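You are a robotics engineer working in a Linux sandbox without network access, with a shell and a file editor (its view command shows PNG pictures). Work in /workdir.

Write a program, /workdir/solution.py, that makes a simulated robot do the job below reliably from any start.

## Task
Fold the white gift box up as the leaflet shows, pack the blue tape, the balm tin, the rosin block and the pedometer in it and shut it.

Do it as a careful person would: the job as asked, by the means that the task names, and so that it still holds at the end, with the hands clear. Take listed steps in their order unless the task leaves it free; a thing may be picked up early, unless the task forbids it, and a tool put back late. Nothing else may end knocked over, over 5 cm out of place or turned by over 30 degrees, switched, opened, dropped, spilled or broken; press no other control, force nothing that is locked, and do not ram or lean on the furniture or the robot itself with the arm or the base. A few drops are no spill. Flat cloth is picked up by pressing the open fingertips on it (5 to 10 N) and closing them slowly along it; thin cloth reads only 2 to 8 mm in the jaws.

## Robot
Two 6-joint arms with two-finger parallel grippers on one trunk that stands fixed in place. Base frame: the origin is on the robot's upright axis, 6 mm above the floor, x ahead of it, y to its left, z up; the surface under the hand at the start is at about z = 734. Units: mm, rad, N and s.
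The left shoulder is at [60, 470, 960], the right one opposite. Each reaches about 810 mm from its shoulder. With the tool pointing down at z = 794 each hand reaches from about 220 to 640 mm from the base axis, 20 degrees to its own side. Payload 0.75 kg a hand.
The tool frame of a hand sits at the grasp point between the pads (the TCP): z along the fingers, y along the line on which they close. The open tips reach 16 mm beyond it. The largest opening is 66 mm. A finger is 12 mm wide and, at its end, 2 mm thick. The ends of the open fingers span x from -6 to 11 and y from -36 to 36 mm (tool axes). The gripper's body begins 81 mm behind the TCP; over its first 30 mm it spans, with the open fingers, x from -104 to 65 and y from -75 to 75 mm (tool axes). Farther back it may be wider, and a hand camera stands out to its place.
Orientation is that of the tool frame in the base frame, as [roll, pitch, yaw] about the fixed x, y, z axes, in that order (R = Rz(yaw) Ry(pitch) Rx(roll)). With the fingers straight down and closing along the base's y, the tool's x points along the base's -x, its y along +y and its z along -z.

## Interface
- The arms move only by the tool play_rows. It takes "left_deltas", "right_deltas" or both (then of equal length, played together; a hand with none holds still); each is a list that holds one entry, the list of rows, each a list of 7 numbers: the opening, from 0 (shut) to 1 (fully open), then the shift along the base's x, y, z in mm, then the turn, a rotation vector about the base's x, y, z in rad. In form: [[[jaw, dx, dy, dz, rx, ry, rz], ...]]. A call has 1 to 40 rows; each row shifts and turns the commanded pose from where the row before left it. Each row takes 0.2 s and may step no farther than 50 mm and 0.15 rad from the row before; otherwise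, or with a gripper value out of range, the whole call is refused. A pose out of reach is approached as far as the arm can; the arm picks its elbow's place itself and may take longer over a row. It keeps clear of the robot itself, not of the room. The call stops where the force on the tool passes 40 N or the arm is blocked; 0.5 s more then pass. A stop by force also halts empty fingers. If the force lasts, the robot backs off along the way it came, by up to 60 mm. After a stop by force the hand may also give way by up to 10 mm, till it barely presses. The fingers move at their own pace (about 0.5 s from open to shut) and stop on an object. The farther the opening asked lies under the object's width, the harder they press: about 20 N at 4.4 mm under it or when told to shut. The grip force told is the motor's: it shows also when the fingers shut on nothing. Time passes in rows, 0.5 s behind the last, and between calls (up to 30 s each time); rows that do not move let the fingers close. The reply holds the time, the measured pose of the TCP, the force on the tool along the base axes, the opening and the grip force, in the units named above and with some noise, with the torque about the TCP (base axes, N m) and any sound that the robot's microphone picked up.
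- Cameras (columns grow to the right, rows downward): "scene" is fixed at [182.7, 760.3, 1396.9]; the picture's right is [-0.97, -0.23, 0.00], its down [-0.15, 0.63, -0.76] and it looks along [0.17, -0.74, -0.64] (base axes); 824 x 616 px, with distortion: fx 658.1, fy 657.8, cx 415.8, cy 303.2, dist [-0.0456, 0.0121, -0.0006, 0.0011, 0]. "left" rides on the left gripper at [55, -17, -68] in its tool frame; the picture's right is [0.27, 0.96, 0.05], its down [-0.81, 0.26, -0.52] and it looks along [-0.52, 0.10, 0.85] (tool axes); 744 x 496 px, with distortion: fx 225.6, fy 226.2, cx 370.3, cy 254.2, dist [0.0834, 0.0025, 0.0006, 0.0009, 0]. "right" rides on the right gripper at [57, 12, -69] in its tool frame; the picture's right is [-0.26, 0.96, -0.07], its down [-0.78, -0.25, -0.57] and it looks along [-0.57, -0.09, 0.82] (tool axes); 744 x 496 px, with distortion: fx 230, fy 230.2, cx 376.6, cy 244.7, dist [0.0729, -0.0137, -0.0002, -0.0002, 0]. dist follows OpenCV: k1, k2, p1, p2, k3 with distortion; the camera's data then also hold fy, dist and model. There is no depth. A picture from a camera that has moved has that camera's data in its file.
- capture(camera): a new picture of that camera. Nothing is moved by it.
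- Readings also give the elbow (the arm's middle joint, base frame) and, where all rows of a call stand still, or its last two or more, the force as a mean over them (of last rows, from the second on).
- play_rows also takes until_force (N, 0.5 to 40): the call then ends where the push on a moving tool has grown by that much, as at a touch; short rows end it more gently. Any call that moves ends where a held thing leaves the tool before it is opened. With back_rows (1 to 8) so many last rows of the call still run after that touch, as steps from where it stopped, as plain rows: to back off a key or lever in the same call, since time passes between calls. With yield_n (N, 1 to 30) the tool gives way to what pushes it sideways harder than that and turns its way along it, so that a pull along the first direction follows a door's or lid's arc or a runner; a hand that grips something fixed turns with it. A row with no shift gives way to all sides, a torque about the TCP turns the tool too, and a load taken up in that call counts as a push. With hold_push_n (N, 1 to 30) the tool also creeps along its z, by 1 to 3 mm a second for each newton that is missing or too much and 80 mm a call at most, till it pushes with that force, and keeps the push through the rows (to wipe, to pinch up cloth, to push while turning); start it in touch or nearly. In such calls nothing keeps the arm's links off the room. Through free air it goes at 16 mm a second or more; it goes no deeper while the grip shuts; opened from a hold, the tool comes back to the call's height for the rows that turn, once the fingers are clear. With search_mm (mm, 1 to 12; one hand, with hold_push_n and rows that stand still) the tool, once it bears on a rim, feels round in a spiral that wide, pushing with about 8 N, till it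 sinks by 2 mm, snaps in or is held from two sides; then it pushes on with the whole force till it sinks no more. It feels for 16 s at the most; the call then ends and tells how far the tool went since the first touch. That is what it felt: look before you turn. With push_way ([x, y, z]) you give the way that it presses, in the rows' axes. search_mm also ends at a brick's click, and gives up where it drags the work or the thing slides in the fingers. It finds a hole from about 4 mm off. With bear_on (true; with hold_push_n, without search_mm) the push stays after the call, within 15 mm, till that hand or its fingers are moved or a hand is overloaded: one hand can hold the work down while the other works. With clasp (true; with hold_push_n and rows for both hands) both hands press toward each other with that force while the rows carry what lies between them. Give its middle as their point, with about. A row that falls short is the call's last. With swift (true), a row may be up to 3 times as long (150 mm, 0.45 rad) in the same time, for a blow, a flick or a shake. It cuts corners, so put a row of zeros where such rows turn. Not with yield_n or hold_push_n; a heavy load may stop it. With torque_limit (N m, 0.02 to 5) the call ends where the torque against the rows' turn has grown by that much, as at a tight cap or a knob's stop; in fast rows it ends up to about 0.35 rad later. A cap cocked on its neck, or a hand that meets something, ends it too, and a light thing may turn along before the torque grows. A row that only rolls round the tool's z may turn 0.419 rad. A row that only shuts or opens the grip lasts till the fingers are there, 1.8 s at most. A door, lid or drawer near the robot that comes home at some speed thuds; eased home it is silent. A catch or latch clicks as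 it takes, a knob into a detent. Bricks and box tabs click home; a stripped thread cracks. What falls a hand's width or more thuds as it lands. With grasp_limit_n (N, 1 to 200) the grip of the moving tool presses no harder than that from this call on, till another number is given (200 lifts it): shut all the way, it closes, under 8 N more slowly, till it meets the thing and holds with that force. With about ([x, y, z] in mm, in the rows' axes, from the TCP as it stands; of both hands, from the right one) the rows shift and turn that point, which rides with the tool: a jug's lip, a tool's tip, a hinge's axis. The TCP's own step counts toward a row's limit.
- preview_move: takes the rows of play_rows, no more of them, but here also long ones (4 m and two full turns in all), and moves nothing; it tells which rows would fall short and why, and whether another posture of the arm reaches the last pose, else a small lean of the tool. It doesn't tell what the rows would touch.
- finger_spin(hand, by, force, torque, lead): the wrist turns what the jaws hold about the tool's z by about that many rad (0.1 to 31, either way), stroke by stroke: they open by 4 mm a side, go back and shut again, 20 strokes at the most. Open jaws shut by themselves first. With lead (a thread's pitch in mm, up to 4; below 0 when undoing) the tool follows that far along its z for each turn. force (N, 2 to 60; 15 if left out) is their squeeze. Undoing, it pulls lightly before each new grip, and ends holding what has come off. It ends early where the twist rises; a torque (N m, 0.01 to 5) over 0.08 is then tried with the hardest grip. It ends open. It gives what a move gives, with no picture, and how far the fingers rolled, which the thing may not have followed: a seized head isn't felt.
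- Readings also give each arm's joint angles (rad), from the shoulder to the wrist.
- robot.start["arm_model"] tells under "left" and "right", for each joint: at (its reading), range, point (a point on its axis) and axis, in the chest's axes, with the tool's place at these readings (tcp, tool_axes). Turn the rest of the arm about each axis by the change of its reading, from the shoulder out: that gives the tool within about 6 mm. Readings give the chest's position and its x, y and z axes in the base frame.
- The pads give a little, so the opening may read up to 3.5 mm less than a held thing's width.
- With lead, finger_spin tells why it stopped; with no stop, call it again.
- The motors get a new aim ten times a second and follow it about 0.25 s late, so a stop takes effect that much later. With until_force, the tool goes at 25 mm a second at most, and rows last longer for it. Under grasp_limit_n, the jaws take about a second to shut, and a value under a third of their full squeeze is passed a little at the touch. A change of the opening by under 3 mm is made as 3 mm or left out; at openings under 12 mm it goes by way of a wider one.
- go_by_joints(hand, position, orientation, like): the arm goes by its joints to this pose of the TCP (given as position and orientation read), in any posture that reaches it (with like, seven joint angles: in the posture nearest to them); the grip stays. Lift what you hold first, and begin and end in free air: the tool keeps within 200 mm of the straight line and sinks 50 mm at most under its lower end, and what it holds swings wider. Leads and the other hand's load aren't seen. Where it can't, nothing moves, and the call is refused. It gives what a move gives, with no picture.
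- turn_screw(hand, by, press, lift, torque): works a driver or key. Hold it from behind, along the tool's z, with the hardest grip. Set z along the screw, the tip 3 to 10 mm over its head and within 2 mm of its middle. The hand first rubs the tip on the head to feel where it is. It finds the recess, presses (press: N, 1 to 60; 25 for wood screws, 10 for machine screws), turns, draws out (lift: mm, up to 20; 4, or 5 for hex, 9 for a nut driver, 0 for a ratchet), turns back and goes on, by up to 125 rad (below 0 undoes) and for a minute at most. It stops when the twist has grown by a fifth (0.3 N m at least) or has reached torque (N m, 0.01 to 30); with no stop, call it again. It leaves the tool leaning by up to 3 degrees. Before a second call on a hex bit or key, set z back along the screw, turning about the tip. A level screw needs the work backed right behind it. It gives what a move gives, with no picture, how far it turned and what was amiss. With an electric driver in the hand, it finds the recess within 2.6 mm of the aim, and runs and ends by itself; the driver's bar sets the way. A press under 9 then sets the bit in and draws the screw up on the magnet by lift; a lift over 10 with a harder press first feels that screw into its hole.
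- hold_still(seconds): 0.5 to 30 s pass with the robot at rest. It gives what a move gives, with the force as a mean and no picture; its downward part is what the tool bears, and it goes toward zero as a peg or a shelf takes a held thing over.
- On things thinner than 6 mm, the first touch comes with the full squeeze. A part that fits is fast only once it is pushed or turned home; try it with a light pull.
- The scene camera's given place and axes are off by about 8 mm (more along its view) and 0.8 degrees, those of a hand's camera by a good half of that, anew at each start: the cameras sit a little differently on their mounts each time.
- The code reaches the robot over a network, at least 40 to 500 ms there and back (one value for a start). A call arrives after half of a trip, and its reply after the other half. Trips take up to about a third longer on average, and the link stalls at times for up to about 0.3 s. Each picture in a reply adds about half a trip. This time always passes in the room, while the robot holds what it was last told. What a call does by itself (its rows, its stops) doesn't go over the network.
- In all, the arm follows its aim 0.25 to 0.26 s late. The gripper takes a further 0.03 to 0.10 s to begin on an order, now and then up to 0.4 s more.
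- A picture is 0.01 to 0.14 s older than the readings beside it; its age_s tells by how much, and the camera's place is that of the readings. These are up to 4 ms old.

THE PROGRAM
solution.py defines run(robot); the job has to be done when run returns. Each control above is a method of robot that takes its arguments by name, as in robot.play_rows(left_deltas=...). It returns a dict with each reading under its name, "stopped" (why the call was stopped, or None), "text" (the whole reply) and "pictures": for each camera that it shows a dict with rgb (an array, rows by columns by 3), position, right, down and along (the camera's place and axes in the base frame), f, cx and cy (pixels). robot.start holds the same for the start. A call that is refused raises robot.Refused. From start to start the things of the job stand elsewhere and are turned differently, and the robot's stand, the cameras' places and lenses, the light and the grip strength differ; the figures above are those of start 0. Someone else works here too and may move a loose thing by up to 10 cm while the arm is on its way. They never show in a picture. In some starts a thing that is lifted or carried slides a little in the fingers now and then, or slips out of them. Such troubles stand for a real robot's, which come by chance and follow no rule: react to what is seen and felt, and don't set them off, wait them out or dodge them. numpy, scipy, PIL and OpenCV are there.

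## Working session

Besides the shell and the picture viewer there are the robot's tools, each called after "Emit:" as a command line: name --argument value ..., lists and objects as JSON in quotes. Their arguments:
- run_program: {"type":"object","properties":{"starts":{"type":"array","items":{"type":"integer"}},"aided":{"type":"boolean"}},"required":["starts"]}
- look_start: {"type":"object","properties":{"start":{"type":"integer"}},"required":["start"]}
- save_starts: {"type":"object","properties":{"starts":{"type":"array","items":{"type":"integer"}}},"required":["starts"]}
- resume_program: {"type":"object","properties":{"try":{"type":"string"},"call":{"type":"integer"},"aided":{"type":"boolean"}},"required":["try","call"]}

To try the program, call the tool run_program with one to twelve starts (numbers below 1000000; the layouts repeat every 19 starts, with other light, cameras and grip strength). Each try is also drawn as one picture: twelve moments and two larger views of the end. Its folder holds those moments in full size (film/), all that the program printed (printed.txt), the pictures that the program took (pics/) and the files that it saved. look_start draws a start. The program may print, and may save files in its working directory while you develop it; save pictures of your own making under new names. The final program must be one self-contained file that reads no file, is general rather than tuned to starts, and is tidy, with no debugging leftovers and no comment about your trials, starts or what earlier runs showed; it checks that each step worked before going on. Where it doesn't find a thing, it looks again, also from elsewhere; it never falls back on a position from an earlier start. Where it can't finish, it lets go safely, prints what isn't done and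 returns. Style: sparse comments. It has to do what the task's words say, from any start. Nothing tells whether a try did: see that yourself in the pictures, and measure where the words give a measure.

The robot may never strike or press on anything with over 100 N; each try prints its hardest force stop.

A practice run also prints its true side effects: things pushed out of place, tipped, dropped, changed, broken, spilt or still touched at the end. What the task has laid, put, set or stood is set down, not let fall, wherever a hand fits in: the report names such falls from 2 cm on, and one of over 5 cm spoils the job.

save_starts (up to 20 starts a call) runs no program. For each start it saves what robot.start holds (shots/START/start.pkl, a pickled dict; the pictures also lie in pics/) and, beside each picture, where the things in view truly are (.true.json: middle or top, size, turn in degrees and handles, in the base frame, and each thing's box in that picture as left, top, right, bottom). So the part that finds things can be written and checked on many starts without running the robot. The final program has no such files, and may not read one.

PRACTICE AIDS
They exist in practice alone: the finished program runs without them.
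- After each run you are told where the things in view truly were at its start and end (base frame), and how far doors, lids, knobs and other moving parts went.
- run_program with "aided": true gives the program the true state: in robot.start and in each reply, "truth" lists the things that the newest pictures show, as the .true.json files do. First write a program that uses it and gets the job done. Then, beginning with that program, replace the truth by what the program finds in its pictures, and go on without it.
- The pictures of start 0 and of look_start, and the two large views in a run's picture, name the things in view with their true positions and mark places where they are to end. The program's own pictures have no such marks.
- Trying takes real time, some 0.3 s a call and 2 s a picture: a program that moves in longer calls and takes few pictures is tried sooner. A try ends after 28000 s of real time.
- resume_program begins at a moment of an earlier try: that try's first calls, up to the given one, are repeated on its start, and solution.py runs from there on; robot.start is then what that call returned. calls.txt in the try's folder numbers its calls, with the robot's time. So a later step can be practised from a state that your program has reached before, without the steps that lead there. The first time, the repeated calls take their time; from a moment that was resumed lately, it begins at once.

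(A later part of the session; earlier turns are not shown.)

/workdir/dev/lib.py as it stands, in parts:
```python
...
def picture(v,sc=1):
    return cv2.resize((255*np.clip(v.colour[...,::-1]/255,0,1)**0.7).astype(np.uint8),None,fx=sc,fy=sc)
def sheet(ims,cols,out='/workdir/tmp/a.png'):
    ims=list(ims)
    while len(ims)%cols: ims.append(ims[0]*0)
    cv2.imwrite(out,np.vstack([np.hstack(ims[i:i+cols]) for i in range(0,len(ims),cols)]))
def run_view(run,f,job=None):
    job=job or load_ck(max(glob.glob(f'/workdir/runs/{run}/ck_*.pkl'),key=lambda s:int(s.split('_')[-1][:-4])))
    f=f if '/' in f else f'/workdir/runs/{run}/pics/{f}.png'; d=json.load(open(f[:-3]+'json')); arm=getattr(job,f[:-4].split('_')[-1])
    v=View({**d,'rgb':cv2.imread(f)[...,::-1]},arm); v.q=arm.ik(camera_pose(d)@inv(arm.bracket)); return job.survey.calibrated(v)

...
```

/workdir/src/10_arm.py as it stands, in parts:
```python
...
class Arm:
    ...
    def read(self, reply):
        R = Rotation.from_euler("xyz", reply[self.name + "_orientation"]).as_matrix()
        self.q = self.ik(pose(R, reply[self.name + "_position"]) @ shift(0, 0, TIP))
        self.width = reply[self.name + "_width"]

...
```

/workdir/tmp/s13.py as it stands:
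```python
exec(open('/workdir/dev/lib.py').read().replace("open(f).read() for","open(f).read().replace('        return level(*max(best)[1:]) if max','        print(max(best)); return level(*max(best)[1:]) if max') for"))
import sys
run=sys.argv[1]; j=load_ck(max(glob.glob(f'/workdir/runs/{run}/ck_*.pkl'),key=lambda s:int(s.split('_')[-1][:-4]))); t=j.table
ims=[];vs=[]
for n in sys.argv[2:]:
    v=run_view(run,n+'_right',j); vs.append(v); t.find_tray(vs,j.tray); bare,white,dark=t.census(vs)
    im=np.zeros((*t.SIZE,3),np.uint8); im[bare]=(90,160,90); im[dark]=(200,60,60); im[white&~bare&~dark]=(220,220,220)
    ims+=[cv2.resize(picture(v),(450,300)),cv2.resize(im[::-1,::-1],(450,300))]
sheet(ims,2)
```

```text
truly, at the start (base frame, mm): white gift box middle [320.0, 102.0, 751.0], turned -9.0 degrees; blue tape middle [461.0, -290.0, 764.0], turned -8.0 degrees; white gift box inside top [320.0, 104.0, 753.0], turned -9.0 degrees; balm tin middle [380.0, -179.0, 764.0], turned 179.0 degrees; rosin block middle [389.0, -257.0, 764.0], turned 99.0 degrees; pedometer middle [445.0, -153.0, 763.0], turned -63.0 degrees; white gift box front wall middle [303.0, -7.0, 751.0], turned to -0.0 degrees (shut 90.0, open 0.0); white gift box right side middle [425.0, 86.0, 751.0], turned to 0.0 degrees (shut 90.0, open 0.0); white gift box right front ear middle [407.0, -25.0, 751.0], turned to -0.0 degrees (shut 90.0, open 0.0); white gift box wall top middle [299.0, -35.0, 751.0], turned to -0.0 degrees (shut 90.0, open 0.0); white gift box inner wall middle [295.0, -61.0, 751.0], turned to 0.0 degrees (shut 90.0, open 0.0); white gift box left side middle [216.0, 118.0, 751.0], turned to 0.0 degrees (shut 90.0, open 0.0); white gift box left front ear middle [199.0, 7.0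, 751.0], turned to -0.0 degrees (shut 90.0, open 0.0); white gift box back wall middle [337.0, 211.0, 751.0], turned to -0.0 degrees (shut 90.0, open 0.0); white gift box right back ear middle [441.0, 195.0, 751.0], turned to 0.0 degrees (shut 90.0, open 0.0); gift goods tray middle [423.0, -227.0, 755.0], turned 10.0 degrees
truly, at the end (base frame, mm): white gift box middle [384.0, 25.0, 751.0], turned 19.0 degrees; blue tape middle [461.0, -290.0, 764.0], turned -8.0 degrees; white gift box inside top [384.0, 27.0, 753.0], turned 19.0 degrees; balm tin middle [379.0, -181.0, 764.0], turned 179.0 degrees; rosin block middle [399.0, -113.0, 766.0], turned 160.0 degrees; pedometer middle [446.0, -153.0, 763.0], turned -62.0 degrees; white gift box wall top middle [411.0, -54.0, 800.0], turned to 78.8 degrees (shut 90.0, open 0.0); white gift box inner wall middle [410.0, -50.0, 777.0], turned to 100.2 degrees (shut 90.0, open 0.0); white gift box front wall middle [412.0, -57.0, 775.0], turned to 89.5 degrees (shut 90.0, open 0.0); white gift box lid flap middle [302.0, 270.0, 883.0], turned to 70.6 degrees (shut 90.0, open 0.0); white gift box left front ear middle [362.0, -70.0, 775.0], turned to 89.6 degrees (shut 90.0, open 0.0); white gift box right lid wing middle [397.0, 229.0, 835.0], turned to 88.0 degrees (shut 90.0, open 0.0); white gift box left side middle [307.0, -1.0, 775.0], turned to 90.1 degrees (shut 90.0, open 0.0); white gift box right front ear middle [461.0, -37.0, 776.0], turned to 89.6 degrees (shut 90.0, open 0.0); white gift box right side middle [462.0, 52.0, 775.0], turned to 88.7 degrees (shut 90.0, open 0.0); white gift box lid middle [321.0, 212.0, 818.0], turned to 10.5 degrees (shut 90.0, open 0.0)
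truly, parts that move: white gift box front wall turns from 90 (shut) to 0 (open) degrees: -0 at the start, -0 to 90.5 on the way, 89.5 at the end; white gift box right side turns from 90 (shut) to 0 (open) degrees: 0 at the start, 0 to 145.8 on the way, 88.7 at the end; white gift box right front ear turns from 90 (shut) to 0 (open) degrees: -0 at the start, -26.9 to 148.3 on the way, 89.6 at the end; white gift box wall top turns from 90 (shut) to 0 (open) degrees: -0 at the start, -0.1 to 97.4 on the way, 78.8 at the end; white gift box inner wall turns from 90 (shut) to 0 (open) degrees: 0 at the start, 0 to 108.3 on the way, 100.2 at the end; white gift box left side turns from 90 (shut) to 0 (open) degrees: 0 at the start, 0 to 146.7 on the way, 90.1 at the end; white gift box left front ear turns from 90 (shut) to 0 (open) degrees: -0 at the start, -27.9 to 146.4 on the way, 89.6 at the end; white gift box back wall turns from 90 (shut) to 0 (open) degrees: -0 at the start, -4.4 to 43.1 on the way, 24.4 at the end
[372,90,11 c3.1] [372,90,11 c3.1] holds start start [391,89,8 c0.7] holds fold [378,87,13 c0.8] holds fold fold [365,81,6 c0.5] holds fold strai strai start roll [400,55,9 c3.3] pinch fold fold [403,42,11 c2.2] raise(2.2) [390,45,23 c0.9] pinch bend bend bend trans !#638 the rosin block has slipped! trans !#653 the rosin block has moved! trans !#667 the rosin block has moved! trans !#681 the rosin block has moved! FAIL #686 pack:1924 Failed('the rosin block could not be laid in the box')

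start 48: the program ran to its end; ended at 2186 s after 844 calls; force stops 0; side effects: none; picture: runs/072_start48/film.png
truly, at the start (base frame, mm): white gift box middle [388.0, 245.0, 744.0], turned -11.0 degrees; blue tape middle [343.0, -81.0, 757.0], turned -26.0 degrees; white gift box inside top [389.0, 247.0, 746.0], turned -11.0 degrees; balm tin middle [269.0, -125.0, 757.0], turned 178.0 degrees; rosin block middle [404.0, -139.0, 757.0], turned -70.0 degrees; pedometer middle [343.0, -201.0, 756.0], turned -52.0 degrees; white gift box front wall middle [367.0, 136.0, 744.0], turned to -0.0 degrees (shut 90.0, open 0.0); white gift box wall top middle [362.0, 109.0, 744.0], turned to -0.0 degrees (shut 90.0, open 0.0); gift goods tray middle [344.0, -129.0, 748.0], turned -139.0 degrees; white gift box inner wall middle [357.0, 83.0, 744.0], turned to 0.0 degrees (shut 90.0, open 0.0); white gift box left front ear middle [263.0, 154.0, 744.0], turned to -0.0 degrees (shut 90.0, open 0.0); white gift box left side middle [285.0, 265.0, 744.0], turned to 0.0 degrees (shut 90.0, open 0.0); white gift box right front ear middle [471.0, 115.0, 744.0], turned to -0.0 degrees (shut 90.0, open 0.0); white gift box right side middle [492.0, 225.0, 744.0], turned to 0.0 degrees (shut 90.0, open 0.0); white gift box back wall middle [409.0, 354.0, 744.0], turned to -0.0 degrees (shut 90.0, open 0.0); white gift box left back ear middle [306.0, 373.0, 744.0], turned to 0.0 degrees (shut 90.0, open 0.0)
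truly, at the end (base frame, mm): white gift box inside top [406.0, 130.0, 746.0], turned 18.0 degrees; white gift box back wall middle [379.0, 212.0, 768.0], turned to 88.0 degrees (shut 90.0, open 0.0); white gift box right back ear middle [432.0, 225.0, 768.0], turned to 89.4 degrees (shut 90.0, open 0.0); white gift box lid middle [404.0, 135.0, 789.0], turned to 94.3 degrees (shut 90.0, open 0.0); white gift box left lid wing middle [332.0, 109.0, 770.0], turned to 89.1 degrees (shut 90.0, open 0.0); white gift box left side middle [329.0, 103.0, 768.0], turned to 90.0 degrees (shut 90.0, open 0.0); gift goods tray middle [344.0, -134.0, 748.0], turned -140.0 degrees; white gift box right lid wing middle [479.0, 157.0, 770.0], turned to 89.0 degrees (shut 90.0, open 0.0); white gift box right side middle [484.0, 155.0, 768.0], turned to 89.6 degrees (shut 90.0, open 0.0); white gift box wall top middle [433.0, 50.0, 793.0], turned to 79.4 degrees (shut 90.0, open 0.0); white gift box lid flap middle [430.0, 57.0, 766.0], turned to 85.5 degrees (shut 90.0, open 0.0); white gift box inner wall middle [432.0, 53.0, 770.0], turned to 99.6 degrees (shut 90.0, open 0.0); white gift box front wall middle [434.0, 46.0, 768.0], turned to 89.5 degrees (shut 90.0, open 0.0); white gift box right front ear middle [482.0, 66.0, 768.0], turned to 89.6 degrees (shut 90.0, open 0.0)
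truly, parts that move: white gift box front wall turns from 90 (shut) to 0 (open) degrees: -0 at the start, -0 to 90.5 on the way, 89.5 at the end; white gift box wall top turns from 90 (shut) to 0 (open) degrees: -0 at the start, -0.1 to 97.5 on the way, 79.4 at the end; white gift box inner wall turns from 90 (shut) to 0 (open) degrees: 0 at the start, 0 to 109.5 on the way, 99.6 at the end; white gift box left front ear turns from 90 (shut) to 0 (open) degrees: -0 at the start, -39.8 to 146.8 on the way, 89.6 at the end; white gift box left side turns from 90 (shut) to 0 (open) degrees: 0 at the start, 0 to 149.4 on the way, 90 at the end; white gift box right front ear turns from 90 (shut) to 0 (open) degrees: -0 at the start, -26.1 to 149.1 on the way, 89.6 at the end; white gift box right side turns from 90 (shut) to 0 (open) degrees: 0 at the start, 0 to 145.5 on the way, 89.6 at the end; white gift box back wall turns from 90 (shut) to 0 (open) degrees: -0 at the start, -2 to 90.6 on the way, 88 at the end
[362,120,11 c35.2] [382,80,11 c2.3] pinch holds holds start start fold fold fold fold strai strai [386,71,13 c0.5] holds start roll [430,45,9 c2.9] pinch fold fold [430,34,9 c2.0] raise(2.0) [420,45,23 c1.7] pinch bend bend [439,62,14 c0.8] pinch bend [414,6,20 c0.9] pinch trans trans trans trans [414,135,19 c0.1] pinch pinch closi closi DONE

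start 49: the program ran to its end; ended at 1415 s after 504 calls; force stops 3, the hardest at 40 N; side effects: none; picture: runs/072_start49/film.png
truly, at the start (base frame, mm): white gift box middle [322.0, 103.0, 751.0], turned -19.0 degrees; blue tape middle [344.0, -268.0, 763.0], turned 24.0 degrees; white gift box inside top [322.0, 105.0, 752.0], turned -19.0 degrees; balm tin middle [399.0, -328.0, 763.0], turned 137.0 degrees; rosin block middle [465.0, -250.0, 763.0], turned 156.0 degrees; pedometer middle [404.0, -202.0, 762.0], turned 104.0 degrees; gift goods tray middle [405.0, -258.0, 754.0], turned -32.0 degrees; white gift box right front ear middle [384.0, -38.0, 751.0], turned to -0.0 degrees (shut 90.0, open 0.0); white gift box front wall middle [285.0, -1.0, 751.0], turned to -0.0 degrees (shut 90.0, open 0.0); white gift box right side middle [421.0, 68.0, 751.0], turned to 0.0 degrees (shut 90.0, open 0.0); white gift box wall top middle [276.0, -27.0, 751.0], turned to -0.0 degrees (shut 90.0, open 0.0); white gift box inner wall middle [267.0, -52.0, 751.0], turned to 0.0 degrees (shut 90.0, open 0.0); white gift box left front ear middle [185.0, 32.0, 751.0], turned to -0.0 degrees (shut 90.0, open 0.0); white gift box left side middle [222.0, 138.0, 751.0], turned to 0.0 degrees (shut 90.0, open 0.0); white gift box right back ear middle [458.0, 172.0, 751.0], turned to 0.0 degrees (shut 90.0, open 0.0); white gift box back wall middle [358.0, 208.0, 751.0], turned to -0.0 degrees (shut 90.0, open 0.0)
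truly, at the end (base frame, mm): white gift box middle [346.0, 87.0, 751.0], turned 9.0 degrees; blue tape middle [344.0, -268.0, 763.0], turned 24.0 degrees; white gift box inside top [346.0, 89.0, 752.0], turned 9.0 degrees; balm tin middle [399.0, -328.0, 763.0], turned 137.0 degrees; rosin block middle [465.0, -250.0, 763.0], turned 156.0 degrees; pedometer middle [404.0, -202.0, 762.0], turned 104.0 degrees; white gift box inner wall middle [362.0, -12.0, 799.0], turned to 59.8 degrees (shut 90.0, open 0.0); white gift box wall top middle [366.0, -33.0, 786.0], turned to 55.5 degrees (shut 90.0, open 0.0); white gift box left front ear middle [307.0, -6.0, 776.0], turned to 83.8 degrees (shut 90.0, open 0.0); white gift box front wall middle [363.0, -16.0, 767.0], turned to 41.1 degrees (shut 90.0, open 0.0); white gift box right front ear middle [413.0, 12.0, 777.0], turned to 86.8 degrees (shut 90.0, open 0.0); white gift box left side middle [265.0, 74.0, 775.0], turned to 87.7 degrees (shut 90.0, open 0.0); white gift box right back ear middle [416.0, 210.0, 774.0], turned to -10.8 degrees (shut 90.0, open 0.0); white gift box back wall middle [329.0, 197.0, 751.0], turned to -0.0 degrees (shut 90.0, open 0.0); white gift box right side middle [428.0, 101.0, 775.0], turned to 86.4 degrees (shut 90.0, open 0.0); white gift box left back ear middle [241.0, 181.0, 774.0], turned to -14.6 degrees (shut 90.0, open 0.0)
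truly, parts that move: white gift box right front ear turns from 90 (shut) to 0 (open) degrees: -0 at the start, -24.5 to 149.6 on the way, 86.8 at the end; white gift box front wall turns from 90 (shut) to 0 (open) degrees: -0 at the start, -0 to 90.5 on the way, 41.1 at the end; white gift box right side turns from 90 (shut) to 0 (open) degrees: 0 at the start, 0 to 144.9 on the way, 86.4 at the end; white gift box wall top turns from 90 (shut) to 0 (open) degrees: -0 at the start, -0.1 to 97.4 on the way, 55.5 at the end; white gift box inner wall turns from 90 (shut) to 0 (open) degrees: 0 at the start, 0 to 113 on the way, 59.8 at the end; white gift box left front ear turns from 90 (shut) to 0 (open) degrees: -0 at the start, -30.7 to 138.6 on the way, 83.8 at the end; white gift box left side turns from 90 (shut) to 0 (open) degrees: 0 at the start, 0 to 147.3 on the way, 87.7 at the end; white gift box right back ear turns from 90 (shut) to 0 (open) degrees: 0 at the start, -24.4 to 0.4 on the way, -10.8 at the end
[382,90,8 c2.2] [382,90,8 c2.2] holds start start [394,93,14 c0.7] holds holds fold fold fold [349,93,6 c0.5] holds fold strai strai start roll roll !#448 a move was cut short (stopped in row 12 (right hand): the force on the tool! roll !#473 a move was cut short (stopped in row 9 (right hand): the force on the tool ! roll !#494 a move was cut short (stopped in row 11 (right hand): the force on the tool! FAIL #504 fold_front:1842>fold:1834 Failed('the inner would not fold')

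start 50: the program ran to its end; ended at 2211 s after 757 calls; force stops 0; side effects: none; picture: runs/072_start50/film.png
truly, at the start (base frame, mm): white gift box middle [348.0, 205.0, 750.0], turned 7.0 degrees; blue tape middle [417.0, -108.0, 763.0], turned 106.0 degrees; white gift box inside top [347.0, 206.0, 752.0], turned 7.0 degrees; balm tin middle [498.0, -173.0, 763.0], turned 44.0 degrees; rosin block middle [375.0, -152.0, 763.0], turned -125.0 degrees; pedometer middle [416.0, -216.0, 762.0], turned 23.0 degrees; gift goods tray middle [424.0, -158.0, 754.0], turned 120.0 degrees; white gift box left front ear middle [256.0, 81.0, 750.0], turned to -0.0 degrees (shut 90.0, open 0.0); white gift box left side middle [243.0, 192.0, 750.0], turned to 0.0 degrees (shut 90.0, open 0.0); white gift box front wall middle [360.0, 95.0, 750.0], turned to -0.0 degrees (shut 90.0, open 0.0); white gift box wall top middle [364.0, 67.0, 750.0], turned to -0.0 degrees (shut 90.0, open 0.0); white gift box inner wall middle [367.0, 41.0, 750.0], turned to 0.0 degrees (shut 90.0, open 0.0); white gift box left back ear middle [230.0, 302.0, 750.0], turned to 0.0 degrees (shut 90.0, open 0.0); white gift box right front ear middle [465.0, 105.0, 750.0], turned to -0.0 degrees (shut 90.0, open 0.0); white gift box back wall middle [335.0, 315.0, 750.0], turned to -0.0 degrees (shut 90.0, open 0.0); white gift box right side middle [453.0, 217.0, 750.0], turned to 0.0 degrees (shut 90.0, open 0.0)
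truly, at the end (base frame, mm): white gift box back wall middle [377.0, 149.0, 775.0], turned to 87.5 degrees (shut 90.0, open 0.0); white gift box right back ear middle [431.0, 161.0, 775.0], turned to 89.4 degrees (shut 90.0, open 0.0); gift goods tray middle [414.0, -144.0, 754.0], turned 120.0 degrees; white gift box lid middle [401.0, 72.0, 795.0], turned to 94.8 degrees (shut 90.0, open 0.0); white gift box right lid wing middle [476.0, 93.0, 776.0], turned to 88.7 degrees (shut 90.0, open 0.0); white gift box left lid wing middle [329.0, 47.0, 776.0], turned to 89.8 degrees (shut 90.0, open 0.0); white gift box right side middle [481.0, 90.0, 775.0], turned to 89.6 degrees (shut 90.0, open 0.0); white gift box left side middle [326.0, 41.0, 775.0], turned to 90.6 degrees (shut 90.0, open 0.0); white gift box wall top middle [429.0, -14.0, 799.0], turned to 78.7 degrees (shut 90.0, open 0.0); white gift box front wall middle [430.0, -17.0, 775.0], turned to 89.5 degrees (shut 90.0, open 0.0); white gift box inner wall middle [427.0, -11.0, 776.0], turned to 100.3 degrees (shut 90.0, open 0.0); gift box leaflet middle [711.0, 310.0, 882.0], turned -95.0 degrees
truly, parts that move: white gift box left front ear turns from 90 (shut) to 0 (open) degrees: -0 at the start, -48.5 to 145.6 on the way, 89.6 at the end; white gift box left side turns from 90 (shut) to 0 (open) degrees: 0 at the start, 0 to 151.7 on the way, 90.6 at the end; white gift box front wall turns from 90 (shut) to 0 (open) degrees: -0 at the start, -0 to 90.5 on the way, 89.5 at the end; white gift box wall top turns from 90 (shut) to 0 (open) degrees: -0 at the start, -0.1 to 97.3 on the way, 78.7 at the end; white gift box inner wall turns from 90 (shut) to 0 (open) degrees: 0 at the start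, 0 to 111.6 on the way, 100.3 at the end; white gift box left back ear turns from 90 (shut) to 0 (open) degrees: 0 at the start, -48.4 to 148.5 on the way, 89.5 at the end; white gift box right front ear turns from 90 (shut) to 0 (open) degrees: -0 at the start, -27.9 to 145.6 on the way, 89.6 at the end; white gift box back wall turns from 90 (shut) to 0 (open) degrees: -0 at the start, -2 to 90.5 on the way, 87.5 at the end
[362,120,11 c15.5] [382,90,8 c2.3] pinch holds start start fold fold fold fold strai [381,84,12 c0.4] holds start roll [420,35,6 c3.1] pinch fold fold [419,25,9 c2.2] raise(2.2) [410,25,20 c1.1] pinch bend bend bend trans trans trans trans [399,67,18 c0.2] pinch pinch pinch closi DONE

start 53: the program ran to its end; ended at 2218 s after 772 calls; force stops 0; side effects: gift tray was pushed out of place; picture: runs/072_start53/film.png
truly, at the start (base frame, mm): white gift box middle [439.0, 281.0, 743.0], turned -27.0 degrees; blue tape middle [409.0, -143.0, 755.0], turned 143.0 degrees; white gift box inside top [440.0, 283.0, 744.0], turned -27.0 degrees; balm tin middle [515.0, -146.0, 755.0], turned 24.0 degrees; rosin block middle [456.0, -60.0, 755.0], turned 109.0 degrees; pedometer middle [532.0, -62.0, 754.0], turned 20.0 degrees; white gift box front wall middle [389.0, 182.0, 743.0], turned to -0.0 degrees (shut 90.0, open 0.0); white gift box wall top middle [377.0, 158.0, 743.0], turned to -0.0 degrees (shut 90.0, open 0.0); white gift box inner wall middle [365.0, 134.0, 743.0], turned to 0.0 degrees (shut 90.0, open 0.0); white gift box left front ear middle [294.0, 229.0, 743.0], turned to -0.0 degrees (shut 90.0, open 0.0); white gift box left side middle [345.0, 329.0, 743.0], turned to 0.0 degrees (shut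 90.0, open 0.0); white gift box right front ear middle [483.0, 133.0, 743.0], turned to -0.0 degrees (shut 90.0, open 0.0); white gift box right side middle [534.0, 234.0, 743.0], turned to 0.0 degrees (shut 90.0, open 0.0); white gift box back wall middle [489.0, 380.0, 743.0], turned to -0.0 degrees (shut 90.0, open 0.0); white gift box left back ear middle [395.0, 427.0, 743.0], turned to 0.0 degrees (shut 90.0, open 0.0); gift goods tray middle [473.0, -99.0, 746.0], turned -11.0 degrees
truly, at the end (base frame, mm): white gift box middle [409.0, 127.0, 743.0], turned 22.0 degrees; blue tape middle [452.0, 108.0, 754.0], turned 165.0 degrees; white gift box inside top [409.0, 128.0, 744.0], turned 22.0 degrees; balm tin middle [365.0, 146.0, 754.0], turned 27.0 degrees; rosin block middle [428.0, 173.0, 754.0], turned 112.0 degrees; pedometer middle [389.0, 83.0, 753.0], turned -68.0 degrees; white gift box lid flap middle [315.0, 365.0, 878.0], turned to 70.7 degrees (shut 90.0, open 0.0); white gift box right lid wing middle [413.0, 330.0, 828.0], turned to 87.9 degrees (shut 90.0, open 0.0); white gift box lid middle [337.0, 309.0, 811.0], turned to 10.6 degrees (shut 90.0, open 0.0); white gift box left lid wing middle [269.0, 273.0, 828.0], turned to 89.5 degrees (shut 90.0, open 0.0); white gift box right back ear middle [430.0, 225.0, 767.0], turned to 88.7 degrees (shut 90.0, open 0.0); gift goods tray middle [450.0, -233.0, 746.0], turned -10.0 degrees; white gift box back wall middle [370.0, 228.0, 753.0], turned to 25.3 degrees (shut 90.0, open 0.0); white gift box left back ear middle [327.0, 187.0, 767.0], turned to 84.2 degrees (shut 90.0, open 0.0); white gift box right side middle [486.0, 157.0, 767.0], turned to 89.3 degrees (shut 90.0, open 0.0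); white gift box wall top middle [440.0, 49.0, 791.0], turned to 80.0 degrees (shut 90.0, open 0.0)
truly, parts that move: white gift box front wall turns from 90 (shut) to 0 (open) degrees: -0 at the start, -0 to 90.5 on the way, 89.5 at the end; white gift box wall top turns from 90 (shut) to 0 (open) degrees: -0 at the start, -0.1 to 97.3 on the way, 80 at the end; white gift box inner wall turns from 90 (shut) to 0 (open) degrees: 0 at the start, 0 to 110.8 on the way, 99 at the end; white gift box left front ear turns from 90 (shut) to 0 (open) degrees: -0 at the start, -29 to 146.1 on the way, 89.6 at the end; white gift box left side turns from 90 (shut) to 0 (open) degrees: 0 at the start, 0 to 146.9 on the way, 90.1 at the end; white gift box right front ear turns from 90 (shut) to 0 (open) degrees: -0 at the start, -26.9 to 149.7 on the way, 89.6 at the end; white gift box right side turns from 90 (shut) to 0 (open) degrees: 0 at the start, 0 to 145.8 on the way, 89.3 at the end; white gift box back wall turns from 90 (shut) to 0 (open) degrees: -0 at the start, -2 to 43.3 on the way, 25.3 at the end
[382,120,8 c43.5] [382,90,8 c2.6] pinch holds(19.9) holds holds holds start start fold fold fold fold [398,88,6 c0.7] holds strai strai start roll [430,55,3 c3.3] pinch fold fold [429,43,6 c2.2] raise(2.3) [390,45,23 c1.0] pinch bend bend bend trans trans trans trans [410,128,22 c0.6] pinch FAIL #772 return_tray:1949>move_tray:1785>find_tray:1309 Failed('the tray was not found')

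start 54: the program ran to its end; ended at 1917 s after 729 calls; force stops 0; side effects: none; picture: runs/072_start54/film.png
truly, at the start (base frame, mm): white gift box middle [373.0, 19.0, 734.0], turned -16.0 degrees; blue tape middle [407.0, -366.0, 747.0], turned -71.0 degrees; white gift box inside top [373.0, 21.0, 736.0], turned -16.0 degrees; balm tin middle [418.0, -294.0, 747.0], turned -102.0 degrees; rosin block middle [310.0, -330.0, 747.0], turned -42.0 degrees; pedometer middle [323.0, -406.0, 746.0], turned -145.0 degrees; white gift box left front ear middle [241.0, -61.0, 734.0], turned to -0.0 degrees (shut 90.0, open 0.0); white gift box front wall middle [343.0, -88.0, 734.0], turned to -0.0 degrees (shut 90.0, open 0.0); white gift box left side middle [271.0, 48.0, 734.0], turned to 0.0 degrees (shut 90.0, open 0.0); white gift box wall top middle [335.0, -114.0, 734.0], turned to -0.0 degrees (shut 90.0, open 0.0); white gift box inner wall middle [328.0, -140.0, 734.0], turned to 0.0 degrees (shut 90.0, open 0.0); white gift box right front ear middle [444.0, -118.0, 734.0], turned to -0.0 degrees (shut 90.0, open 0.0); white gift box left back ear middle [301.0, 154.0, 734.0], turned to 0.0 degrees (shut 90.0, open 0.0); white gift box right side middle [475.0, -10.0, 734.0], turned to 0.0 degrees (shut 90.0, open 0.0); white gift box back wall middle [403.0, 126.0, 734.0], turned to -0.0 degrees (shut 90.0, open 0.0); gift goods tray middle [369.0, -348.0, 738.0], turned 104.0 degrees
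truly, at the end (base frame, mm): white gift box inside top [406.0, 25.0, 736.0], turned 13.0 degrees; gift goods tray middle [369.0, -348.0, 738.0], turned 104.0 degrees; white gift box back wall middle [387.0, 108.0, 758.0], turned to 88.9 degrees (shut 90.0, open 0.0); white gift box right back ear middle [441.0, 116.0, 758.0], turned to 89.5 degrees (shut 90.0, open 0.0); white gift box wall top middle [424.0, -59.0, 783.0], turned to 78.7 degrees (shut 90.0, open 0.0); white gift box front wall middle [425.0, -62.0, 758.0], turned to 89.5 degrees (shut 90.0, open 0.0); white gift box inner wall middle [424.0, -55.0, 760.0], turned to 100.3 degrees (shut 90.0, open 0.0); white gift box lid middle [405.0, 29.0, 779.0], turned to 93.4 degrees (shut 90.0, open 0.0); white gift box left lid wing middle [330.0, 9.0, 760.0], turned to 89.3 degrees (shut 90.0, open 0.0); white gift box left side middle [326.0, 5.0, 758.0], turned to 89.5 degrees (shut 90.0, open 0.0); white gift box right lid wing middle [481.0, 43.0, 760.0], turned to 87.9 degrees (shut 90.0, open 0.0); white gift box right side middle [486.0, 41.0, 758.0], turned to 89.8 degrees (shut 90.0, open 0.0)
truly, parts that move: white gift box left front ear turns from 90 (shut) to 0 (open) degrees: -0 at the start, -27.9 to 146.6 on the way, 89.6 at the end; white gift box front wall turns from 90 (shut) to 0 (open) degrees: -0 at the start, -0 to 90.5 on the way, 89.5 at the end; white gift box left side turns from 90 (shut) to 0 (open) degrees: 0 at the start, 0 to 146.6 on the way, 89.5 at the end; white gift box wall top turns from 90 (shut) to 0 (open) degrees: -0 at the start, -0.1 to 97.3 on the way, 78.7 at the end; white gift box inner wall turns from 90 (shut) to 0 (open) degrees: 0 at the start,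 0 to 111.7 on the way, 100.3 at the end; white gift box right front ear turns from 90 (shut) to 0 (open) degrees: -0 at the start, -22.8 to 143.5 on the way, 89.6 at the end; white gift box left back ear turns from 90 (shut) to 0 (open) degrees: 0 at the start, -27.9 to 148.4 on the way, 89.5 at the end; white gift box right side turns from 90 (shut) to 0 (open) degrees: 0 at the start, 0 to 144.3 on the way, 89.8 at the end
[382,90,8 c2.9] [382,90,8 c2.9] holds start start [411,88,4 c0.5] holds fold fold fold fold strai strai start roll [430,35,6 c3.1] pinch fold fold [433,22,11 c2.2] raise(2.3) [390,45,23 c1.1] pinch bend bend bend trans trans trans trans [407,23,13 c0.5] pinch closi DONE

start 56: the program ran to its end; ended at 1992 s after 690 calls; force stops 0; side effects: none; picture: runs/072_start56/film.png
truly, at the start (base frame, mm): white gift box middle [476.0, 126.0, 740.0], turned -3.0 degrees; blue tape middle [497.0, -283.0, 753.0], turned -49.0 degrees; white gift box inside top [476.0, 128.0, 742.0], turned -3.0 degrees; balm tin middle [439.0, -265.0, 753.0], turned -167.0 degrees; rosin block middle [499.0, -138.0, 753.0], turned -109.0 degrees; pedometer middle [578.0, -207.0, 752.0], turned -117.0 degrees; white gift box left side middle [370.0, 132.0, 740.0], turned to 0.0 degrees (shut 90.0, open 0.0); white gift box left front ear middle [364.0, 20.0, 740.0], turned to -0.0 degrees (shut 90.0, open 0.0); white gift box left back ear middle [376.0, 242.0, 740.0], turned to 0.0 degrees (shut 90.0, open 0.0); white gift box front wall middle [470.0, 16.0, 740.0], turned to -0.0 degrees (shut 90.0, open 0.0); white gift box wall top middle [468.0, -12.0, 740.0], turned to -0.0 degrees (shut 90.0, open 0.0); white gift box inner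 wall middle [467.0, -38.0, 740.0], turned to 0.0 degrees (shut 90.0, open 0.0); gift goods tray middle [509.0, -222.0, 744.0], turned -27.0 degrees; white gift box back wall middle [482.0, 237.0, 740.0], turned to -0.0 degrees (shut 90.0, open 0.0); white gift box right side middle [581.0, 121.0, 740.0], turned to 0.0 degrees (shut 90.0, open 0.0); white gift box right front ear middle [575.0, 8.0, 740.0], turned to -0.0 degrees (shut 90.0, open 0.0)
truly, at the end (base frame, mm): white gift box inside top [415.0, 14.0, 742.0], turned 13.0 degrees; white gift box back wall middle [396.0, 98.0, 765.0], turned to 87.5 degrees (shut 90.0, open 0.0); white gift box wall top middle [434.0, -69.0, 789.0], turned to 79.1 degrees (shut 90.0, open 0.0); gift goods tray middle [514.0, -221.0, 744.0], turned -27.0 degrees; white gift box front wall middle [435.0, -72.0, 765.0], turned to 89.5 degrees (shut 90.0, open 0.0); white gift box inner wall middle [433.0, -65.0, 766.0], turned to 99.9 degrees (shut 90.0, open 0.0); white gift box lid flap middle [432.0, -61.0, 762.0], turned to 84.9 degrees (shut 90.0, open 0.0); white gift box lid middle [414.0, 19.0, 785.0], turned to 94.8 degrees (shut 90.0, open 0.0); white gift box right front ear middle [485.0, -57.0, 764.0], turned to 89.6 degrees (shut 90.0, open 0.0); white gift box left side middle [336.0, -5.0, 765.0], turned to 89.8 degrees (shut 90.0, open 0.0); white gift box left lid wing middle [339.0, 0.0, 766.0], turned to 88.9 degrees (shut 90.0, open 0.0); white gift box right lid wing middle [490.0, 34.0, 766.0], turned to 88.9 degrees (shut 90.0, open 0.0); white gift box right side middle [495.0, 31.0, 765.0], turned to 89.9 degrees (shut 90.0, open 0.0)
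truly, parts that move: white gift box left side turns from 90 (shut) to 0 (open) degrees: 0 at the start, 0 to 148.5 on the way, 89.8 at the end; white gift box left front ear turns from 90 (shut) to 0 (open) degrees: -0 at the start, -36 to 144.4 on the way, 89.6 at the end; white gift box left back ear turns from 90 (shut) to 0 (open) degrees: 0 at the start, -35.9 to 146.4 on the way, 89.4 at the end; white gift box front wall turns from 90 (shut) to 0 (open) degrees: -0 at the start, -0 to 90.5 on the way, 89.5 at the end; white gift box wall top turns from 90 (shut) to 0 (open) degrees: -0 at the start, -0.1 to 97.4 on the way, 79.1 at the end; white gift box inner wall turns from 90 (shut) to 0 (open) degrees: 0 at the start, 0 to 110.8 on the way, 99.9 at the end; white gift box back wall turns from 90 (shut) to 0 (open) degrees: -0 at the start, -2 to 90.5 on the way, 87.5 at the end; white gift box right side turns from 90 (shut) to 0 (open) degrees: 0 at the start, 0 to 144.4 on the way, 89.9 at the end
[382,100,8 c3.3] [382,80,11 c2.8] holds start start fold fold fold fold strai strai start roll [430,35,6 c3.1] pinch fold fold [429,18,9 c2.2] raise(2.2) [390,35,23 c0.8] pinch bend bend bend trans trans trans trans [410,13,13 c0.6] pinch closi DONE
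```

```bash
cd /workdir; sed -n '/######## pack/,$p' runs/072_start46/log.txt | cut -c1-170 | sed 's/Ls=.*I=[0-9]*//' | head -50; sed -n '/^#61[5-9]/,$p' runs/072_start40/log.txt | sed 's/Ls=.*I=[0-9]*//' | cut -c1-150 | head -50
```

```text
#619 ######## pack
#621     rosin block 388,-256,-80 389,-257,764,99,0
#621     balm tin 378,-179,-0 380,-179,764,179,0
#621     blue tape 461,-289,0 461,-290,764,-8,0
#621     pedometer 443,-152,-63 445,-153,763,-63,0
#626 see (379,26,19)  B=25 lid=10 Lw=90 Rw=88 flap=71 | err [1.5 0.2] 0.5 T+3 I-3 q 684 388 744
#628     rosin block 388,-256,-80 389,-257,764,99,0
#628     balm tin 378,-179,0 380,-179,764,179,0
#628     blue tape 461,-289,0 461,-290,764,-8,0
#628     pedometer 443,-152,-63 445,-153,763,-63,0
#628 ===== transfers cost 0.18 | r j1 0.17 room 49 [90,35,180]
#630     rosin block 389,-255,-81 389,-257,764,99,0
#631         r(-87,-268,7.7)e(-2,0,-2)w61F(0,0,3)6
#632         r(-85,-266,9.2)e(1,1,-0)w61F(-0,-0,-0)3
#633         r(-86,-267,9.8)e(-0,1,0)w61F(0,-1,-0)20
#634         r(-86,-267,9.8)e(-0,1,0)w44F(0,-1,-0)8
#635         r(-85,-268,45.3)e(0,0,-0)w44F(0,-0,-0)7
#636         r(-36,-143,71.8)e(-71,-178,-3)w0F(122,-24,-51)9
#636    [ stopped in row 18 (right hand): the held thing left the tool; the commanded pose is now the measured one ]
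#638         r(35,35,75.7)e(0,-0,1)w0F(2,1,-1)21
#638 >> !#638 the rosin block has slipped!
#638 trial > pack > transfer
#639         r(36,35,75.8)e(0,0,0)w0F(-0,-0,0)13
#640         r(35,34,77.7)e(-0,-0,-3)w0F(0,-0,2)7
#643     rosin block 399,-112,-18 399,-113,766,160,11
#649 see (379,25,19)  B=25 lid=10 Lw=90 Rw=88 flap=71 | err [ 1.8 -0.1] 0.6 T+3 I-3 q 624 396 686
#651     rosin block 395,-112,-18 399,-113,766,160,11
#651     balm tin 377,-180,0 379,-181,764,179,0
#651     blue tape 460,-289,0 461,-290,764,-8,0
#651     pedometer 443,-152,-62 446,-153,763,-62,0
#651 ===== transfers cost 0.41 | r j1 0.11 room 63 [90,-25,0]
#653     rosin block False 399,-113,766,160,11
#653 >> !#653 the rosin block has moved!
#653 trial > pack > transfer
#654         r(-49,-158,72.7)e(-0,-0,-0)w66F(-0,1,0)12
#655         r(-49,-158,78.3)e(1,-0,1)w66F(-0,1,-0)9
#658     rosin block 398,-112,-18 399,-113,766,160,11
#663 see (379,25,19)  B=25 lid=10 Lw=90 Rw=88 flap=71 | err [1.7 0.3] 0.6 T+3 I-3 q 634 391 702
#665     rosin block 395,-112,-18 399,-113,766,160,11
#665     balm tin 377,-180,-0 379,-181,764,179,0
#665     blue tape 460,-288,-0 461,-290,764,-8,0
#665     pedometer 443,-152,-62 446,-153,763,-62,0
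#665 ===== transfers cost 0.41 | r j1 0.11 room 63 [90,-25,0]
#667     rosin block False 399,-113,766,160,11
#667 >> !#667 the rosin block has moved!
#667 trial > pack > transfer
#668         r(-50,-157,72.2)e(-1,1,0)w66F(-1,-3,1)4
#669         r(-52,-158,76.5)e(-1,-1,-1)w66F(1,3,-1)9
#672     rosin block 399,-112,-18 399,-113,766,160,11
#677 see (379,25,19)  B=25 lid=10 Lw=90 Rw=88 flap=71 | err [ 1.8 -0.2] 0.7 T+3 I-3 q 640 396 719
#617 see (373,27,21)  B=25 lid=11 Lw=88 Rw=88 flap=70 | err [ 4.5 -0.3] 0.5  q 623 372 685
#619     balm tin 423,-183,-0 427,-180,751,-120,0
#619     blue tape 448,-280,-0 452,-277,751,-48,0
#619     pedometer 499,-208,-70 502,-205,750,110,0
#619 ===== transfers cost 0.03 | r j1 0.24 room 58 [0,-15,0]
#621     balm tin 423,-183,0 427,-180,751,-120,0
#622         r(-37,-212,9.3)e(-1,-0,-0)w66F(-1,1,0)12
#623         r(-35,-213,9.5)e(1,-1,-0)w47F(-3,3,1)13
#624         r(-35,-212,46.2)e(0,-1,1)w0F(-1,-1,-0)5
#624    [ stopped in row 5 (right hand): the held thing left the tool; the commanded pose is now the measured one ]
#626         r(-35,-213,45.9)e(0,-1,0)w0F(1,-0,-1)7
#627         r(-36,35,75.7)e(-1,0,1)w0F(-0,-1,-0)20
#627 >> !#627 the balm tin has slipped!
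#627 trial > pack > transfer
#628         r(-35,36,77.3)e(1,1,2)w0F(1,0,-1)22
#629         r(-36,36,81.0)e(-0,-1,-1)w0F(0,1,0)8
#632     balm tin 421,-184,-0 427,-181,751,-118,0
#638 see (373,27,22)  B=25 lid=11 Lw=88 Rw=88 flap=70 | err [ 4.9 -0.1] 0.4  q 602 376 685
#640     balm tin 423,-183,0 427,-181,751,-118,0
#640     blue tape 448,-280,-0 452,-277,751,-48,0
#640     pedometer 499,-207,-71 502,-205,750,110,0
#640 ===== transfers cost 0.03 | r j1 0.24 room 58 [0,-15,0]
#642     balm tin 424,-184,-0 427,-181,751,-118,0
#643         r(-31,-209,24.7)e(5,3,15)w66F(8,-2,-19)28
#644         r(-27,-209,24.6)e(9,3,15)w66F(3,2,-16)28
#645         r(-27,-209,24.4)e(9,3,15)w66F(4,-0,-16)28
#646         r(-28,-209,24.2)e(8,3,15)w65F(6,-0,-17)28
#647         r(-35,-217,10.4)e(1,-5,1)w22F(0,4,-2)9
#647    [ stopped in row 4 (right hand): the force on the tool passed its limit at 46 N (the readings are from after the stop); the commanded pose is 
#647 >> !#647 a move was cut short (stopped in row 4 (right hand): the force on the tool !
#647 trial > pack > transfer > grip > play > send
#648         r(-33,-217,11.2)e(2,-0,2)w0F(-1,1,-1)4
#649         r(-27,-217,21.0)e(6,1,10)w0F(1,-0,-9)8
#650         r(-19,-214,84.6)e(8,2,11)w0F(4,0,-11)8
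#653     balm tin False 453,-180,765,-64,82
#655     balm tin False 453,-180,765,-64,82
#657     balm tin False 453,-180,765,-64,82
#659     balm tin False 453,-180,765,-64,82
#661     balm tin False 453,-180,765,-64,82
#663     balm tin False 453,-180,765,-64,82
#665     balm tin False 453,-180,765,-64,82
#667     balm tin False 453,-180,765,-64,82
#667 >> FAIL #667 pack:1920>check_packed:1902>find_goods:1319 Failed('the balm tin was not found')
```

```bash
cd /workdir && cat tmp/s9.py; ls runs/072_start46/pics | grep right.png | tail -9 | paste -s;  ls runs/072_start40/pics | grep right.png | tail -10 | paste -s; ls runs/072_start53/pics | grep right.png | tail -5 | paste -s
```

```text
exec(open('/workdir/dev/lib.py').read().replace("open(f).read() for","open(f).read().replace('        return min(fits,','        print(np.round(sorted(f[0] for f in fits[1:])[:4],2).tolist()); return min(fits,') for"))
import sys
ims=[]
for a in sys.argv[2:]:
    run,k=a.split(':'); j=load_ck(max(glob.glob(f'/workdir/runs/{run}/ck_*.pkl'),key=lambda s:int(s.split('_')[-1][:-4])))
    f=sorted(glob.glob(f'/workdir/runs/{run}/pics/*_right.png'))[int(k)]
    v=run_view(run,f,j); g=all_goods()[int(sys.argv[1])]; im=picture(v,3)
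    for o in g.outlines(v): cv2.polylines(im,[np.int32(o*3+1)],True,(255,255,0))
    g.find(v,j.ground+TRAY_FLOOR); u,w=np.int32(v.pixels(j.tray[None,:3,3])[0]*3); ims.append(cv2.getRectSubPix(im,(600,500),(int(u),int(w))))
sheet(ims,2)
708_right.png	712_right.png	715_right.png	717_right.png	722_right.png	726_right.png	729_right.png	731_right.png	736_right.png
693_right.png	695_right.png	706_right.png	708_right.png	710_right.png	712_right.png	714_right.png	716_right.png	718_right.png	720_right.png
816_right.png	819_right.png	821_right.png	823_right.png	825_right.png
```

```bash
cd /workdir && python3 - <<'E'
exec(open('dev/lib.py').read())
sheet([cv2.resize(picture(run_view(r,f'{n}_right')),(496,330)) for r,n in [('072_start46',726),('072_start46',729),('072_start46',731),('072_start40',695),('072_start40',714),('072_start40',716)]],3,'tmp/b.png')
E
python3 tmp/s13.py 072_start53 819 821
```

```text
(np.float32(1.2217925), np.float64(615.0), np.float64(-40.0), np.float64(741.8511713903315), np.float64(0.9075712110370513))
(np.float32(1.1819401), np.float64(615.0), np.float64(-40.0), np.float64(741.8511713903315), np.float64(0.9075712110370513))
```

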